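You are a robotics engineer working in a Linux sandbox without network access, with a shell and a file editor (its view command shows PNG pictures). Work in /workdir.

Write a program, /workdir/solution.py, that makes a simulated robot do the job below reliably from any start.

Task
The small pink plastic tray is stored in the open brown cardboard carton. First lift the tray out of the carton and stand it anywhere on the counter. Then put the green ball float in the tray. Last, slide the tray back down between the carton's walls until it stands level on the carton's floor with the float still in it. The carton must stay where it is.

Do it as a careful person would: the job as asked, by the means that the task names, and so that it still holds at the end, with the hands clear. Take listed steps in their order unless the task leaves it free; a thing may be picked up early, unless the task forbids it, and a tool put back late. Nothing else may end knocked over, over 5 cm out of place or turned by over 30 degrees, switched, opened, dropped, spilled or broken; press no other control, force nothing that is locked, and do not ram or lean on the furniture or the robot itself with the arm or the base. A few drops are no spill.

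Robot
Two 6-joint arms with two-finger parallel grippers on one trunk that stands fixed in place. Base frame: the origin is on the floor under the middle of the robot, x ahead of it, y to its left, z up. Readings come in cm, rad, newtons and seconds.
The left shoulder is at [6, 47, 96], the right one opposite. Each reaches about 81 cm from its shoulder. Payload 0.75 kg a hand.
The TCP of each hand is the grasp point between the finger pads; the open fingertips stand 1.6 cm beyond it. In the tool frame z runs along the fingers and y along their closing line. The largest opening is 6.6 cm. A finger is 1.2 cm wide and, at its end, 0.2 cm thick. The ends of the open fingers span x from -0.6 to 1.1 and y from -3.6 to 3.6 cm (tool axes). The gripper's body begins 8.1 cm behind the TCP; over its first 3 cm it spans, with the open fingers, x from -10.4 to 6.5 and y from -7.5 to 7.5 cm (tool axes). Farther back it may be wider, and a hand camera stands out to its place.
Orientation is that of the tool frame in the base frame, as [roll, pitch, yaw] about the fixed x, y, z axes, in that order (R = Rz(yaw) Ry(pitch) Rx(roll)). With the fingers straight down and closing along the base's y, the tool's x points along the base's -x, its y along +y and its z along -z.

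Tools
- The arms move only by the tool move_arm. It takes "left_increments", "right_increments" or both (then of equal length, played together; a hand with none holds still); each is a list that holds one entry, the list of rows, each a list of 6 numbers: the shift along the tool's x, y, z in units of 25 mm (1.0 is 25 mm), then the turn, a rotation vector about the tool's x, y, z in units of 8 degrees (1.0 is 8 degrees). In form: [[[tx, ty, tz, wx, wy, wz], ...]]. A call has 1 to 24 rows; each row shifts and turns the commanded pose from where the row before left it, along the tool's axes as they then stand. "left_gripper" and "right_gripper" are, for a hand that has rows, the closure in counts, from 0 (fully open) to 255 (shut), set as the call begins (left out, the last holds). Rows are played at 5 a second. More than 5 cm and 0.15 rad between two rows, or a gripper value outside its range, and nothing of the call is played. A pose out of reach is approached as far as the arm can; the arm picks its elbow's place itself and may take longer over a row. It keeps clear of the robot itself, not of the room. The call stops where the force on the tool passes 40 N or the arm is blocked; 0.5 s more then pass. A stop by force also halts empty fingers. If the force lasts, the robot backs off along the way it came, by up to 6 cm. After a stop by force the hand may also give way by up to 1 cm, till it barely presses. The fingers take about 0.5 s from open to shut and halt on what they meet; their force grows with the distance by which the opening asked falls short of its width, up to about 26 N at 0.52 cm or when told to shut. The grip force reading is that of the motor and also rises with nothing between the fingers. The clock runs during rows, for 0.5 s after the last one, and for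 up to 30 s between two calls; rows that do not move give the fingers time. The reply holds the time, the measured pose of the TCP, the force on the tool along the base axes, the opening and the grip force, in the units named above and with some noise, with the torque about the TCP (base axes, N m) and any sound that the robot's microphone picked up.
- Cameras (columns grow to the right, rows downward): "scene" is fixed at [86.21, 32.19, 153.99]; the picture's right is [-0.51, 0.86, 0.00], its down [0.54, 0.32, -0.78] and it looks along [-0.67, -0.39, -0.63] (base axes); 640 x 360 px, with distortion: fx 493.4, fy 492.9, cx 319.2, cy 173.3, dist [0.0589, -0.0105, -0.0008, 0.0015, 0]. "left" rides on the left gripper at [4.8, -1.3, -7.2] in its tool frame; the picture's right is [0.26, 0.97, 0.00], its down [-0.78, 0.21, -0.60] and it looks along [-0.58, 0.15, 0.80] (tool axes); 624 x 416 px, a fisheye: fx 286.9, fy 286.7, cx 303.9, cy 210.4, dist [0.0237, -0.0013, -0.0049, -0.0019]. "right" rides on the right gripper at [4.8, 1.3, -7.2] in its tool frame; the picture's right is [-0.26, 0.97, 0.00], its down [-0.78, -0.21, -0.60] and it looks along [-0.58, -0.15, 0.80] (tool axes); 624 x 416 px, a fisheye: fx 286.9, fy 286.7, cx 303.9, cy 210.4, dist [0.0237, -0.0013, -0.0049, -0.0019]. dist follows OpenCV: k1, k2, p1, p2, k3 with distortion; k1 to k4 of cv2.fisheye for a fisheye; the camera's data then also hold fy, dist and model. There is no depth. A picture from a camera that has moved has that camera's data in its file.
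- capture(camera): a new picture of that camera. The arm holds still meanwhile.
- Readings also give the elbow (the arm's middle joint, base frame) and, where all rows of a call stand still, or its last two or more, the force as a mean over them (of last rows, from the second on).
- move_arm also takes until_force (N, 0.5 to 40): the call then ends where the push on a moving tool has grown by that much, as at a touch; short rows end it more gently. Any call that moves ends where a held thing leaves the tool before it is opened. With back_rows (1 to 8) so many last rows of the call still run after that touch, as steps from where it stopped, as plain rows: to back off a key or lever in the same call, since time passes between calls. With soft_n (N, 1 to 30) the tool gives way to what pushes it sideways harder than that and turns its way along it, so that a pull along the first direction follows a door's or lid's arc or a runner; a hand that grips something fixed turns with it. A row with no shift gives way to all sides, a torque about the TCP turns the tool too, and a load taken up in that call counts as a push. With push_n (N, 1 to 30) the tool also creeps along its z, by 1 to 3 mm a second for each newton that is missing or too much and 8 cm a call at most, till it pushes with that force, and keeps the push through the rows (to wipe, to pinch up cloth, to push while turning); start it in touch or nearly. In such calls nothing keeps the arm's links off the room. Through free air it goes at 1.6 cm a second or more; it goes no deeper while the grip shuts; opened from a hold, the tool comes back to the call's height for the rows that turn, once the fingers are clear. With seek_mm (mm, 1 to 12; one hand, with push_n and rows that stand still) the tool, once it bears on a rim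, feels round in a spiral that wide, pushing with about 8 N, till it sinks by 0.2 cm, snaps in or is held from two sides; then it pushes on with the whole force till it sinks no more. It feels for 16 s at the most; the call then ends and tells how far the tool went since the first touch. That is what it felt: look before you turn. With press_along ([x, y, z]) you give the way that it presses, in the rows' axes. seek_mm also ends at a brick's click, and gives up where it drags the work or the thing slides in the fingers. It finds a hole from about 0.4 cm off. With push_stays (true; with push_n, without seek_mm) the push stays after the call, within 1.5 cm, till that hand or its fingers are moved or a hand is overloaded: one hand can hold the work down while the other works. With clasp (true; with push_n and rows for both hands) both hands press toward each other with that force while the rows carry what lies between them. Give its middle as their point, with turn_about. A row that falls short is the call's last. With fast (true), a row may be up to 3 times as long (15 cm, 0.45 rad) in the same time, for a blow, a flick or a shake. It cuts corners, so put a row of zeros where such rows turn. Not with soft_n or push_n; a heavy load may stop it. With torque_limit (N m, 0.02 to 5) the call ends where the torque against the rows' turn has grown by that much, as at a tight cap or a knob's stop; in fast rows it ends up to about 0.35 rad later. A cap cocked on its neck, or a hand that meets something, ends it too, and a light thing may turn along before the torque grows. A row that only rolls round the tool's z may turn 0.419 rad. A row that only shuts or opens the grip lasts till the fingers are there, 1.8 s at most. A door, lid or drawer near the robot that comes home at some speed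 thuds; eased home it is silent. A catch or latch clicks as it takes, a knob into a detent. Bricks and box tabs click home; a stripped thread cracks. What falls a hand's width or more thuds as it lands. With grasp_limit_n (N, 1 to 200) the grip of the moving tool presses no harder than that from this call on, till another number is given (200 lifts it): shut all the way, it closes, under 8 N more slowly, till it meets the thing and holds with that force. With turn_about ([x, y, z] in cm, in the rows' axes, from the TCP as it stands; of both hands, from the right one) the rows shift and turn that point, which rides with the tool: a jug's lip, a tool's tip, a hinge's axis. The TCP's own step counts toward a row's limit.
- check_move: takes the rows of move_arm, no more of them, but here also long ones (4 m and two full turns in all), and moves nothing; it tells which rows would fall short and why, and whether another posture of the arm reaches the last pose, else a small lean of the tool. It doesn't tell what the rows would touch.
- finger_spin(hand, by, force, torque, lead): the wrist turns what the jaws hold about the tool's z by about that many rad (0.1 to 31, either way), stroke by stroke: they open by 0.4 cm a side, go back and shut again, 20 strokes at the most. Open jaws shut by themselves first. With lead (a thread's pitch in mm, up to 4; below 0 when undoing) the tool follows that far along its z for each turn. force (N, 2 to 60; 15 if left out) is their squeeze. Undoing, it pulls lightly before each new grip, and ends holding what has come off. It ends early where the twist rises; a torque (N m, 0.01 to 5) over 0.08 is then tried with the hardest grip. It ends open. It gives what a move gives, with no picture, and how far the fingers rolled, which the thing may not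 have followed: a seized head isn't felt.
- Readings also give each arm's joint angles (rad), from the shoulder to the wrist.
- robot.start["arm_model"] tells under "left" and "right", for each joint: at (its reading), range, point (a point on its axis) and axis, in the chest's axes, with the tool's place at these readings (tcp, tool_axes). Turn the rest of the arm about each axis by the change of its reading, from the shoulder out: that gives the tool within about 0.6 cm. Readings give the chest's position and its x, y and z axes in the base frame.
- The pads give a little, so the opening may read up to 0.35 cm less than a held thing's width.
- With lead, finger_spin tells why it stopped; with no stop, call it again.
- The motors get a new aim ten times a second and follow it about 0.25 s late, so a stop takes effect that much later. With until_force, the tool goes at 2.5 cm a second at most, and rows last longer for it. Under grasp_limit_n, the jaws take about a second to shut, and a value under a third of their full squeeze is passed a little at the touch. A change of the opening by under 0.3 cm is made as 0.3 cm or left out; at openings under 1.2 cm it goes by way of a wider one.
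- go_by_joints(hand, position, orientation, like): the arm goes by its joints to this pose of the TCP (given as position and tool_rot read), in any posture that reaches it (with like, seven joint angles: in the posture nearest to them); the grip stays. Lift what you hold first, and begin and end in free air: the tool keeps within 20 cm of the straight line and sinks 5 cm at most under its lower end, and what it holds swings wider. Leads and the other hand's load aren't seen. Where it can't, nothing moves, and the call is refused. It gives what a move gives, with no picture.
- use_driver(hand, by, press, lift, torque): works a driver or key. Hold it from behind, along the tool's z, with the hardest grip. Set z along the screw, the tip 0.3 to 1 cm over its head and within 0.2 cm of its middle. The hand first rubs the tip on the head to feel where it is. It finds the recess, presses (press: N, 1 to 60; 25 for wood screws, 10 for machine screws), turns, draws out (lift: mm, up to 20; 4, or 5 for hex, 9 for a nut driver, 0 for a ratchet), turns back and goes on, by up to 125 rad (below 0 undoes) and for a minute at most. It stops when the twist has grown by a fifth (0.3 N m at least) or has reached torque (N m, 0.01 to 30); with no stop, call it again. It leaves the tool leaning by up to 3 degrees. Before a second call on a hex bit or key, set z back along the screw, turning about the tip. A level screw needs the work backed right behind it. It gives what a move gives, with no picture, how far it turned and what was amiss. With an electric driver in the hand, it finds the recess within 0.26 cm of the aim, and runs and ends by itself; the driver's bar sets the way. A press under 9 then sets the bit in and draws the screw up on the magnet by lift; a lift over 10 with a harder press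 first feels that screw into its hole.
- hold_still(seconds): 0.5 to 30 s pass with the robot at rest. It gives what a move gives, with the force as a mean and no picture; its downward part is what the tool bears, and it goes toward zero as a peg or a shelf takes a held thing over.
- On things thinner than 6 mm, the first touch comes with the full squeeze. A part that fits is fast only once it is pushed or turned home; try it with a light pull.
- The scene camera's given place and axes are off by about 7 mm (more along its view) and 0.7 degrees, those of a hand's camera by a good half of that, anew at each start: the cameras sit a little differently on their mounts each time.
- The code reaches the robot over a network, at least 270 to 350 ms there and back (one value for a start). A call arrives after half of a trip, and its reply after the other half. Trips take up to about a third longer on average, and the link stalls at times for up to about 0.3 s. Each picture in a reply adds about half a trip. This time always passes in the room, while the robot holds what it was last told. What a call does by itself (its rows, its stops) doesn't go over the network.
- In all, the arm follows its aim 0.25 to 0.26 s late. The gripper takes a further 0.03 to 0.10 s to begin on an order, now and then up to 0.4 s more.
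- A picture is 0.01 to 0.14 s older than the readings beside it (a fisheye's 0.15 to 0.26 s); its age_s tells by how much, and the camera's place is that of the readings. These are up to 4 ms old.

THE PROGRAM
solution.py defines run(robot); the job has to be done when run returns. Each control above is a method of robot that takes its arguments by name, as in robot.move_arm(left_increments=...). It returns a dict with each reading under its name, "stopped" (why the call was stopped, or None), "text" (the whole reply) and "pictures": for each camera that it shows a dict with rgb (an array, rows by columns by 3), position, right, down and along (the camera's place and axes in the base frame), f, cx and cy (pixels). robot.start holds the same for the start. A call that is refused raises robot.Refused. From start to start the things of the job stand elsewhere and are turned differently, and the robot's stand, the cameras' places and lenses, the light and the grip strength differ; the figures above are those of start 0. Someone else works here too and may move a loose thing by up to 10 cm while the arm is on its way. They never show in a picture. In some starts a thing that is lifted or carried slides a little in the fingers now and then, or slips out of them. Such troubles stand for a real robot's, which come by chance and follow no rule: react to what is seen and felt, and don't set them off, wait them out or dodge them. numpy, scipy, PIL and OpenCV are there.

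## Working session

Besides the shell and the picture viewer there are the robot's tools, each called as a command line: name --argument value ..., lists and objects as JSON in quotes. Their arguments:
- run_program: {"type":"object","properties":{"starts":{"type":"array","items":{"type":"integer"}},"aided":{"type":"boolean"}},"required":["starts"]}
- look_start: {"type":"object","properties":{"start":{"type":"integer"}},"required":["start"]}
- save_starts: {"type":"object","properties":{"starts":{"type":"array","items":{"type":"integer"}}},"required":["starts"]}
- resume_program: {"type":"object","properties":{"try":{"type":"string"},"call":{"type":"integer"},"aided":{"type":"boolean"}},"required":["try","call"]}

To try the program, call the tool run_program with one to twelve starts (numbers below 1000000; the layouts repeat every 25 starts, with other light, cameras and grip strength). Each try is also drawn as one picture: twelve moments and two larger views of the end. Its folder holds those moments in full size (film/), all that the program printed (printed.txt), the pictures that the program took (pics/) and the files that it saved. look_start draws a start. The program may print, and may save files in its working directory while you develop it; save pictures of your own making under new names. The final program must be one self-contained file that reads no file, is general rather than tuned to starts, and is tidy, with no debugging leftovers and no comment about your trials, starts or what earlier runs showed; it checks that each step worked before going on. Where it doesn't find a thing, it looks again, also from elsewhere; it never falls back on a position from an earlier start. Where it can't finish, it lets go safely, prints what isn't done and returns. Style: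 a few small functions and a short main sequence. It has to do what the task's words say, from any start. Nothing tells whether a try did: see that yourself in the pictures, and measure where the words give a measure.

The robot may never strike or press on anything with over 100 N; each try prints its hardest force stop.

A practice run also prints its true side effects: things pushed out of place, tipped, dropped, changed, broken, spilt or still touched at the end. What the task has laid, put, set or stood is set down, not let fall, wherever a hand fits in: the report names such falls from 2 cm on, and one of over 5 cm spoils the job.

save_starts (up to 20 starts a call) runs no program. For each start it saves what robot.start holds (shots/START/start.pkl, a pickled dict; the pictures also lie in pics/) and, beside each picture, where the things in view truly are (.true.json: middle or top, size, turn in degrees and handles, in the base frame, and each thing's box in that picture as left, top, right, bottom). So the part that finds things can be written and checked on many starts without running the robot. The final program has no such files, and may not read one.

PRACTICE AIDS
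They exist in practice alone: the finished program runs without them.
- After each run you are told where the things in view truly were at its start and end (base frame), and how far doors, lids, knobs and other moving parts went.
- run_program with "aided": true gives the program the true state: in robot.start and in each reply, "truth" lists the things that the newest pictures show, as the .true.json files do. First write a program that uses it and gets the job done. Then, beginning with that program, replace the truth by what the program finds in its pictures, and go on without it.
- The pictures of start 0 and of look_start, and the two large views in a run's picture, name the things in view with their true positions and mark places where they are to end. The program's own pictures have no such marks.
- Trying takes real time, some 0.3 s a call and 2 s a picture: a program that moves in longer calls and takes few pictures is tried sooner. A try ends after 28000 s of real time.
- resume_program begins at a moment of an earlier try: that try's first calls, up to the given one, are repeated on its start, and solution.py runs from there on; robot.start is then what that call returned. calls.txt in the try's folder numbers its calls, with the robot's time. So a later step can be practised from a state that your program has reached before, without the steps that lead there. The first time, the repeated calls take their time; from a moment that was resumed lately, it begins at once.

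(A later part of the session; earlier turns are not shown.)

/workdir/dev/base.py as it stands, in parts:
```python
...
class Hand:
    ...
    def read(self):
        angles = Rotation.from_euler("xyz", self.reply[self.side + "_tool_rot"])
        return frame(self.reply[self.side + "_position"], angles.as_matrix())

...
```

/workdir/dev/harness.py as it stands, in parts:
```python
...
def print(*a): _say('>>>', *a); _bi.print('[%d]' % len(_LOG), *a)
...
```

run_program --starts '[124,4087,19353,52816,77731,130492,268045,391178,504639,657710,812264,940897]'

```text
start 124: the program ran to its end; ended at 157 s after 93 calls; force stops 0; side effects: none; picture: runs/055_start124/film.png
truly, at the start (base frame, cm): pink desk tray middle [48.8, 12.0, 94.2], turned -90.0 degrees; glass counter top [81.5, 0.0, 92.0], turned -90.0 degrees; ball float middle [50.7, -3.8, 94.1], turned 115.0 degrees; line carton top [48.8, 12.0, 92.4], turned 0.0 degrees; open line carton middle [48.8, 12.0, 94.7], turned 0.0 degrees
truly, at the end (base frame, cm): pink desk tray middle [49.1, 11.6, 94.2], turned -89.0 degrees; glass counter top [81.5, 0.0, 92.0], turned -90.0 degrees; ball float middle [49.3, 12.3, 94.9], turned 85.0 degrees; line carton top [48.8, 12.0, 92.4], turned 0.0 degrees; open line carton middle [48.8, 12.0, 94.7], turned 0.0 degrees; steel washer dish middle [73.0, -35.0, 92.7], turned -90.0 degrees
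truly, parts that move: big reel bail turns from 0 (shut) to 140 (open) degrees: -0 at the start, -0 to -0 on the way, -0 at the end; small reel bail turns from 0 (shut) to 140 (open) degrees: -0 at the start, -0 to -0 on the way, -0 at the end
Done: the tray stands level in the carton with the ball in it.

start 4087: the program ran to its end; ended at 151 s after 89 calls; force stops 0; side effects: none; picture: runs/055_start4087/film.png
truly, at the start (base frame, cm): pink desk tray middle [46.9, 7.0, 94.2], turned -90.0 degrees; glass counter top [81.5, -5.0, 92.0], turned -90.0 degrees; ball float middle [55.2, -9.3, 94.1], turned -63.0 degrees; line carton top [46.9, 7.0, 92.4], turned 0.0 degrees; open line carton middle [46.9, 7.0, 94.7], turned 0.0 degrees
truly, at the end (base frame, cm): pink desk tray middle [47.8, 7.0, 94.2], turned -90.0 degrees; glass counter top [81.5, -5.0, 92.0], turned -90.0 degrees; ball float middle [47.5, 5.1, 94.9], turned -80.0 degrees; line carton top [46.9, 7.0, 92.4], turned 0.0 degrees; open line carton middle [46.9, 7.0, 94.7], turned 0.0 degrees; steel washer dish middle [73.0, -40.0, 92.7], turned -90.0 degrees
Done: the tray stands level in the carton with the ball in it.

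start 19353: the program ran to its end; ended at 157 s after 86 calls; force stops 0; side effects: none; picture: runs/055_start19353/film.png
truly, at the start (base frame, cm): pink desk tray middle [50.3, 2.0, 94.2], turned -90.0 degrees; glass counter top [76.5, -10.0, 92.0], turned -90.0 degrees; ball float middle [52.1, -13.5, 94.1], turned -156.0 degrees; line carton top [50.3, 2.0, 92.4], turned 0.0 degrees; open line carton middle [50.3, 2.0, 94.7], turned 0.0 degrees
truly, at the end (base frame, cm): pink desk tray middle [50.2, 1.8, 94.2], turned -89.0 degrees; glass counter top [76.5, -10.0, 92.0], turned -90.0 degrees; ball float middle [50.4, 1.3, 94.9], turned 160.0 degrees; line carton top [50.3, 2.0, 92.4], turned 0.0 degrees; open line carton middle [50.3, 2.0, 94.7], turned 0.0 degrees; brass shim washer middle [66.6, -45.4, 92.4], turned -90.0 degrees; steel washer dish middle [68.0, -45.0, 92.7], turned -90.0 degrees; brass shim washer middle [68.6, -43.6, 92.4], turned -90.0 degrees; brass shim washer middle [69.2, -46.2, 92.4], turned -90.0 degrees
Done: the tray stands level in the carton with the ball in it.

start 52816: the program ran to its end; ended at 135 s after 81 calls; force stops 0; side effects: none; picture: runs/055_start52816/film.png
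truly, at the start (base frame, cm): pink desk tray middle [36.5, 17.0, 94.2], turned -90.0 degrees; glass counter top [76.5, 5.0, 92.0], turned -90.0 degrees; ball float middle [44.9, 1.7, 94.1], turned -70.0 degrees; line carton top [36.5, 17.0, 92.4], turned 0.0 degrees; open line carton middle [36.5, 17.0, 94.7], turned 0.0 degrees; toothbrush middle [66.0, -53.0, 92.8], turned -93.0 degrees
truly, at the end (base frame, cm): pink desk tray middle [36.7, 16.7, 94.2], turned -90.0 degrees; ball float middle [36.8, 16.4, 94.9], turned -90.0 degrees; line carton top [36.5, 17.0, 92.4], turned 0.0 degrees; open line carton middle [36.5, 17.0, 94.7], turned 0.0 degrees; steel washer dish middle [68.0, -30.0, 92.7], turned -90.0 degrees; brass shim washer middle [68.6, -28.6, 92.4], turned -90.0 degrees; toothbrush middle [66.0, -53.0, 92.8], turned -93.0 degrees
Done: the tray stands level in the carton with the ball in it.

start 77731: the program ran to its end; ended at 151 s after 89 calls; force stops 0; side effects: none; picture: runs/055_start77731/film.png
truly, at the start (base frame, cm): pink desk tray middle [45.9, 12.0, 94.2], turned -90.0 degrees; glass counter top [81.5, 0.0, 92.0], turned -90.0 degrees; ball float middle [48.1, -4.5, 94.1], turned 70.0 degrees; line carton top [45.9, 12.0, 92.4], turned 0.0 degrees; open line carton middle [45.9, 12.0, 94.7], turned 0.0 degrees
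truly, at the end (base frame, cm): pink desk tray middle [46.0, 11.8, 94.2], turned -90.0 degrees; ball float middle [46.1, 11.4, 94.9], turned 32.0 degrees; line carton top [45.9, 12.0, 92.4], turned 0.0 degrees; open line carton middle [45.9, 12.0, 94.7], turned 0.0 degrees; steel washer dish middle [73.0, -35.0, 92.7], turned -90.0 degrees
Done: the tray stands level in the carton with the ball in it.

start 130492: the program ran to its end; ended at 140 s after 82 calls; force stops 0; side effects: none; picture: runs/055_start130492/film.png
truly, at the start (base frame, cm): pink desk tray middle [48.0, 12.0, 94.2], turned -90.0 degrees; glass counter top [81.5, 0.0, 92.0], turned -90.0 degrees; ball float middle [50.2, -3.3, 94.1], turned -44.0 degrees; line carton top [48.0, 12.0, 92.4], turned 0.0 degrees; open line carton middle [48.0, 12.0, 94.7], turned 0.0 degrees
truly, at the end (base frame, cm): pink desk tray middle [48.2, 11.7, 94.2], turned -90.0 degrees; glass counter top [81.5, 0.0, 92.0], turned -90.0 degrees; ball float middle [47.9, 11.3, 94.9], turned -53.0 degrees; line carton top [48.0, 12.0, 92.4], turned 0.0 degrees; open line carton middle [48.0, 12.0, 94.7], turned 0.0 degrees; steel washer dish middle [73.0, -35.0, 92.7], turned -90.0 degrees
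Done: the tray stands level in the carton with the ball in it.

start 268045: the program ran to its end; ended at 159 s after 91 calls; force stops 1, the hardest at 40 N; side effects: none; picture: runs/055_start268045/film.png
truly, at the start (base frame, cm): pink desk tray middle [41.1, 12.0, 94.2], turned -90.0 degrees; glass counter top [81.5, 0.0, 92.0], turned -90.0 degrees; ball float middle [47.7, -4.9, 94.1], turned -149.0 degrees; line carton top [41.1, 12.0, 92.4], turned 0.0 degrees; open line carton middle [41.1, 12.0, 94.7], turned 0.0 degrees
truly, at the end (base frame, cm): pink desk tray middle [41.1, 11.8, 94.2], turned -90.0 degrees; ball float middle [40.7, 11.2, 94.9], turned 175.0 degrees; line carton top [41.1, 12.0, 92.4], turned 0.0 degrees; open line carton middle [41.1, 12.0, 94.7], turned 0.0 degrees; steel washer dish middle [73.0, -35.0, 92.7], turned -90.0 degrees
Done: the tray stands level in the carton with the ball in it.

start 391178: the program ran to its end; ended at 149 s after 84 calls; force stops 0; side effects: none; picture: runs/055_start391178/film.png
truly, at the start (base frame, cm): pink desk tray middle [50.3, 2.0, 94.2], turned -90.0 degrees; glass counter top [76.5, -10.0, 92.0], turned -90.0 degrees; ball float middle [52.1, -13.5, 94.1], turned -156.0 degrees; line carton top [50.3, 2.0, 92.4], turned 0.0 degrees; open line carton middle [50.3, 2.0, 94.7], turned 0.0 degrees
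truly, at the end (base frame, cm): pink desk tray middle [50.2, 1.7, 94.2], turned -90.0 degrees; glass counter top [76.5, -10.0, 92.0], turned -90.0 degrees; ball float middle [50.3, 1.6, 94.9], turned 171.0 degrees; line carton top [50.3, 2.0, 92.4], turned 0.0 degrees; open line carton middle [50.3, 2.0, 94.7], turned 0.0 degrees; steel washer dish middle [68.0, -45.0, 92.7], turned -90.0 degrees; brass shim washer middle [68.6, -43.6, 92.4], turned -90.0 degrees; brass shim washer middle [69.2, -46.2, 92.4], turned -90.0 degrees
Done: the tray stands level in the carton with the ball in it.

start 504639: the program ran to its end; ended at 162 s after 95 calls; force stops 0; side effects: none; picture: runs/055_start504639/film.png
truly, at the start (base frame, cm): pink desk tray middle [36.2, 12.0, 94.2], turned -90.0 degrees; glass counter top [76.5, 0.0, 92.0], turned -90.0 degrees; ball float middle [43.5, -3.9, 94.1], turned -40.0 degrees; line carton top [36.2, 12.0, 92.4], turned 0.0 degrees; open line carton middle [36.2, 12.0, 94.7], turned 0.0 degrees; toothbrush middle [66.0, -58.0, 92.8], turned -93.0 degrees
truly, at the end (base frame, cm): pink desk tray middle [36.9, 12.2, 94.2], turned -89.0 degrees; glass counter top [76.5, 0.0, 92.0], turned -90.0 degrees; ball float middle [37.1, 11.8, 94.9], turned -87.0 degrees; line carton top [36.2, 12.0, 92.4], turned 0.0 degrees; open line carton middle [36.2, 12.0, 94.7], turned 0.0 degrees; steel washer dish middle [68.0, -35.0, 92.7], turned -90.0 degrees
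Done: the tray stands level in the carton with the ball in it.

start 657710: the program ran to its end; ended at 174 s after 99 calls; force stops 0; side effects: none; picture: runs/055_start657710/film.png
truly, at the start (base frame, cm): pink desk tray middle [38.9, 7.0, 94.2], turned -90.0 degrees; glass counter top [71.5, -5.0, 92.0], turned -90.0 degrees; ball float middle [44.9, -10.6, 94.1], turned -120.0 degrees; line carton top [38.9, 7.0, 92.4], turned 0.0 degrees; open line carton middle [38.9, 7.0, 94.7], turned 0.0 degrees
truly, at the end (base frame, cm): pink desk tray middle [38.9, 6.8, 94.2], turned -89.0 degrees; ball float middle [39.2, 2.8, 94.9], turned 177.0 degrees; line carton top [38.9, 7.0, 92.4], turned 0.0 degrees; open line carton middle [38.9, 7.0, 94.7], turned 0.0 degrees; steel washer dish middle [63.0, -40.0, 92.7], turned -90.0 degrees
Trouble: the tray slipped out of the fingers.
Done: the tray stands level in the carton with the ball in it.

start 812264: the program ran to its end; ended at 160 s after 97 calls; force stops 1, the hardest at 40 N; side effects: none; picture: runs/055_start812264/film.png
truly, at the start (base frame, cm): pink desk tray middle [36.2, 12.0, 94.2], turned -90.0 degrees; glass counter top [76.5, 0.0, 92.0], turned -90.0 degrees; ball float middle [43.5, -3.9, 94.1], turned -40.0 degrees; line carton top [36.2, 12.0, 92.4], turned 0.0 degrees; open line carton middle [36.2, 12.0, 94.7], turned 0.0 degrees
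truly, at the end (base frame, cm): pink desk tray middle [36.4, 11.7, 94.2], turned -89.0 degrees; ball float middle [36.3, 11.3, 94.9], turned -77.0 degrees; line carton top [36.2, 12.0, 92.4], turned 0.0 degrees; open line carton middle [36.2, 12.0, 94.7], turned 0.0 degrees; steel washer dish middle [68.0, -35.0, 92.7], turned -90.0 degrees
Done: the tray stands level in the carton with the ball in it.

start 940897: the program ran to its end; ended at 158 s after 86 calls; force stops 0; side effects: none; picture: runs/055_start940897/film.png
truly, at the start (base frame, cm): pink desk tray middle [44.9, 7.0, 94.2], turned -90.0 degrees; glass counter top [81.5, -5.0, 92.0], turned -90.0 degrees; ball float middle [48.6, -10.7, 94.1], turned 16.0 degrees; line carton top [44.9, 7.0, 92.4], turned 0.0 degrees; open line carton middle [44.9, 7.0, 94.7], turned 0.0 degrees
truly, at the end (base frame, cm): pink desk tray middle [46.0, 6.8, 94.2], turned -90.0 degrees; ball float middle [46.1, 6.5, 94.9], turned -19.0 degrees; line carton top [44.9, 7.0, 92.4], turned 0.0 degrees; open line carton middle [44.9, 7.0, 94.7], turned 0.0 degrees; brass shim washer middle [71.6, -40.4, 92.4], turned -90.0 degrees
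Done: the tray stands level in the carton with the ball in it.
```

View /workdir/runs/055_start657710/film.png

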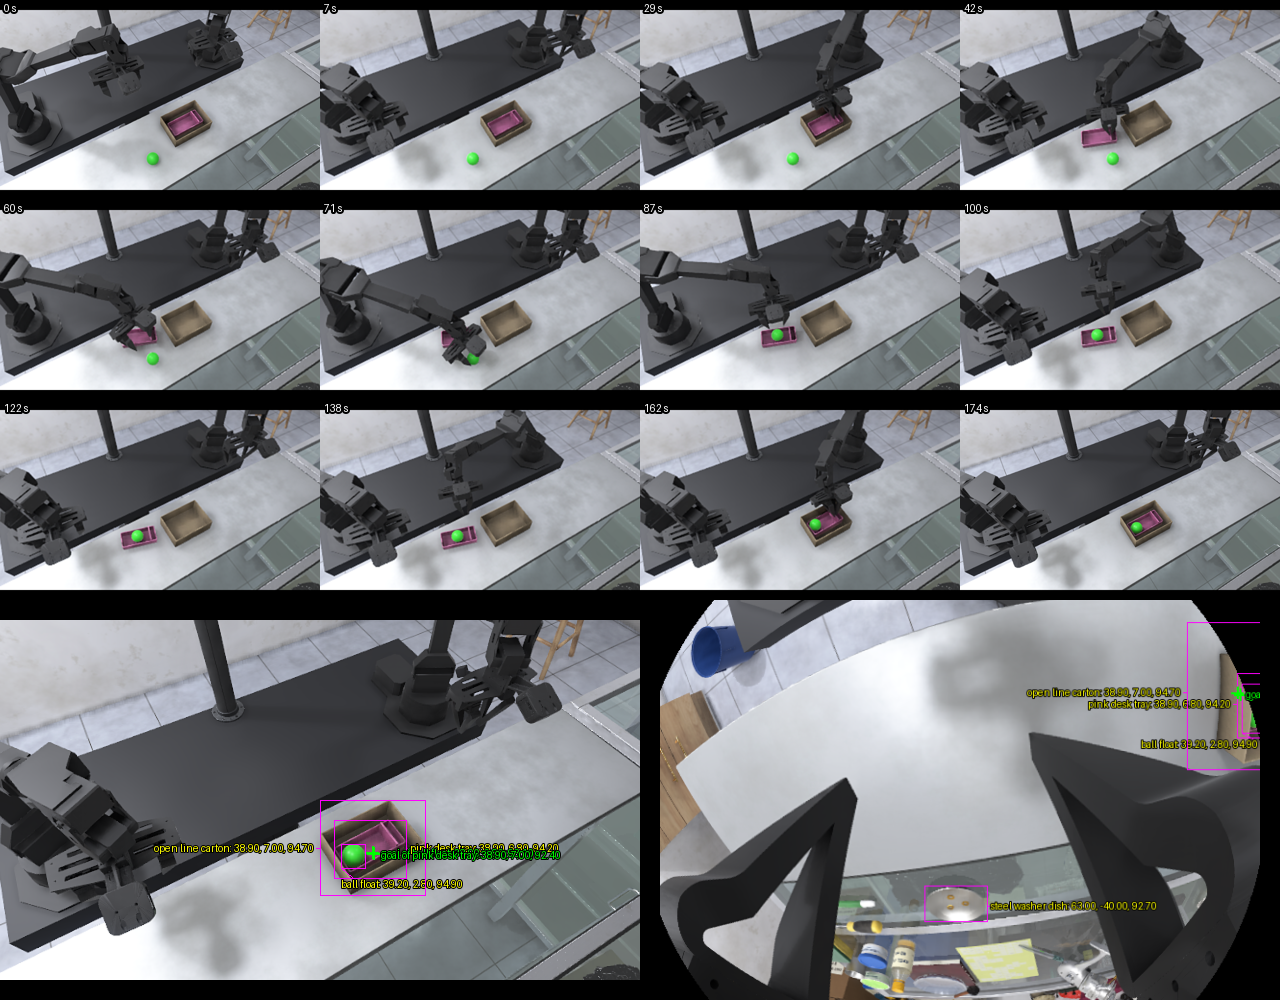

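```bash
cd /workdir && cmp solution.py dev/main.py && wc -l solution.py && grep -n "open(\|truth\|pickle\|print(\|import \|\bstart [0-9]\|trial\|debug" solution.py; python - <<'E'
import ast,re
src=open('/workdir/solution.py').read(); t=ast.parse(src)
names=[n.name for n in ast.walk(t) if isinstance(n,(ast.FunctionDef,ast.ClassDef))]+[x.id for n in t.body if isinstance(n,ast.Assign) for g in n.targets for x in ast.walk(g) if isinstance(x,ast.Name)]
print('unused:',[n for n in names if len(re.findall(r'\b'+n+r'\b',src))<2])
print('longest:',sorted(((n.end_lineno-n.lineno+1,n.name) for n in ast.walk(t) if isinstance(n,ast.FunctionDef)),reverse=True)[:4])
E
for r in 053_start106 054_start120 055_start268045 055_start812264; do echo $r; grep -i -n "stop" runs/$r/calls.txt | cut -c1-200; done; head -3 runs/055_start657710/calls.txt | cut -c1-200
```

```text
979 solution.py
8:import functools
9:import itertools
11:import cv2
12:import numpy as np
13:from numpy.linalg import inv, norm
14:from scipy.ndimage import gaussian_filter, gaussian_filter1d, map_coordinates
15:from scipy.spatial import ConvexHull
16:from scipy.spatial.transform import Rotation
876:            print(f"Trouble while freeing the hands: {trouble}.")
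970:                print(f"The {' and the '.join(sorted(missing))} cannot be found.")
974:            print("Done: the tray stands level in the carton with the ball in it.")
977:            print(f"Trouble: {trouble}.")
979:    print(f"Not done: {', '.join(STEPS[step] for step in steps_left(bench))}.")
unused: ['run']
longest: [(25, 'fit'), (20, 'line_up'), (20, 'approach'), (19, 'survey')]
053_start106
054_start120
055_start268045
055_start812264
1 0.3 s capture
2 4.1 s move_arm
3 4.4 s capture
```

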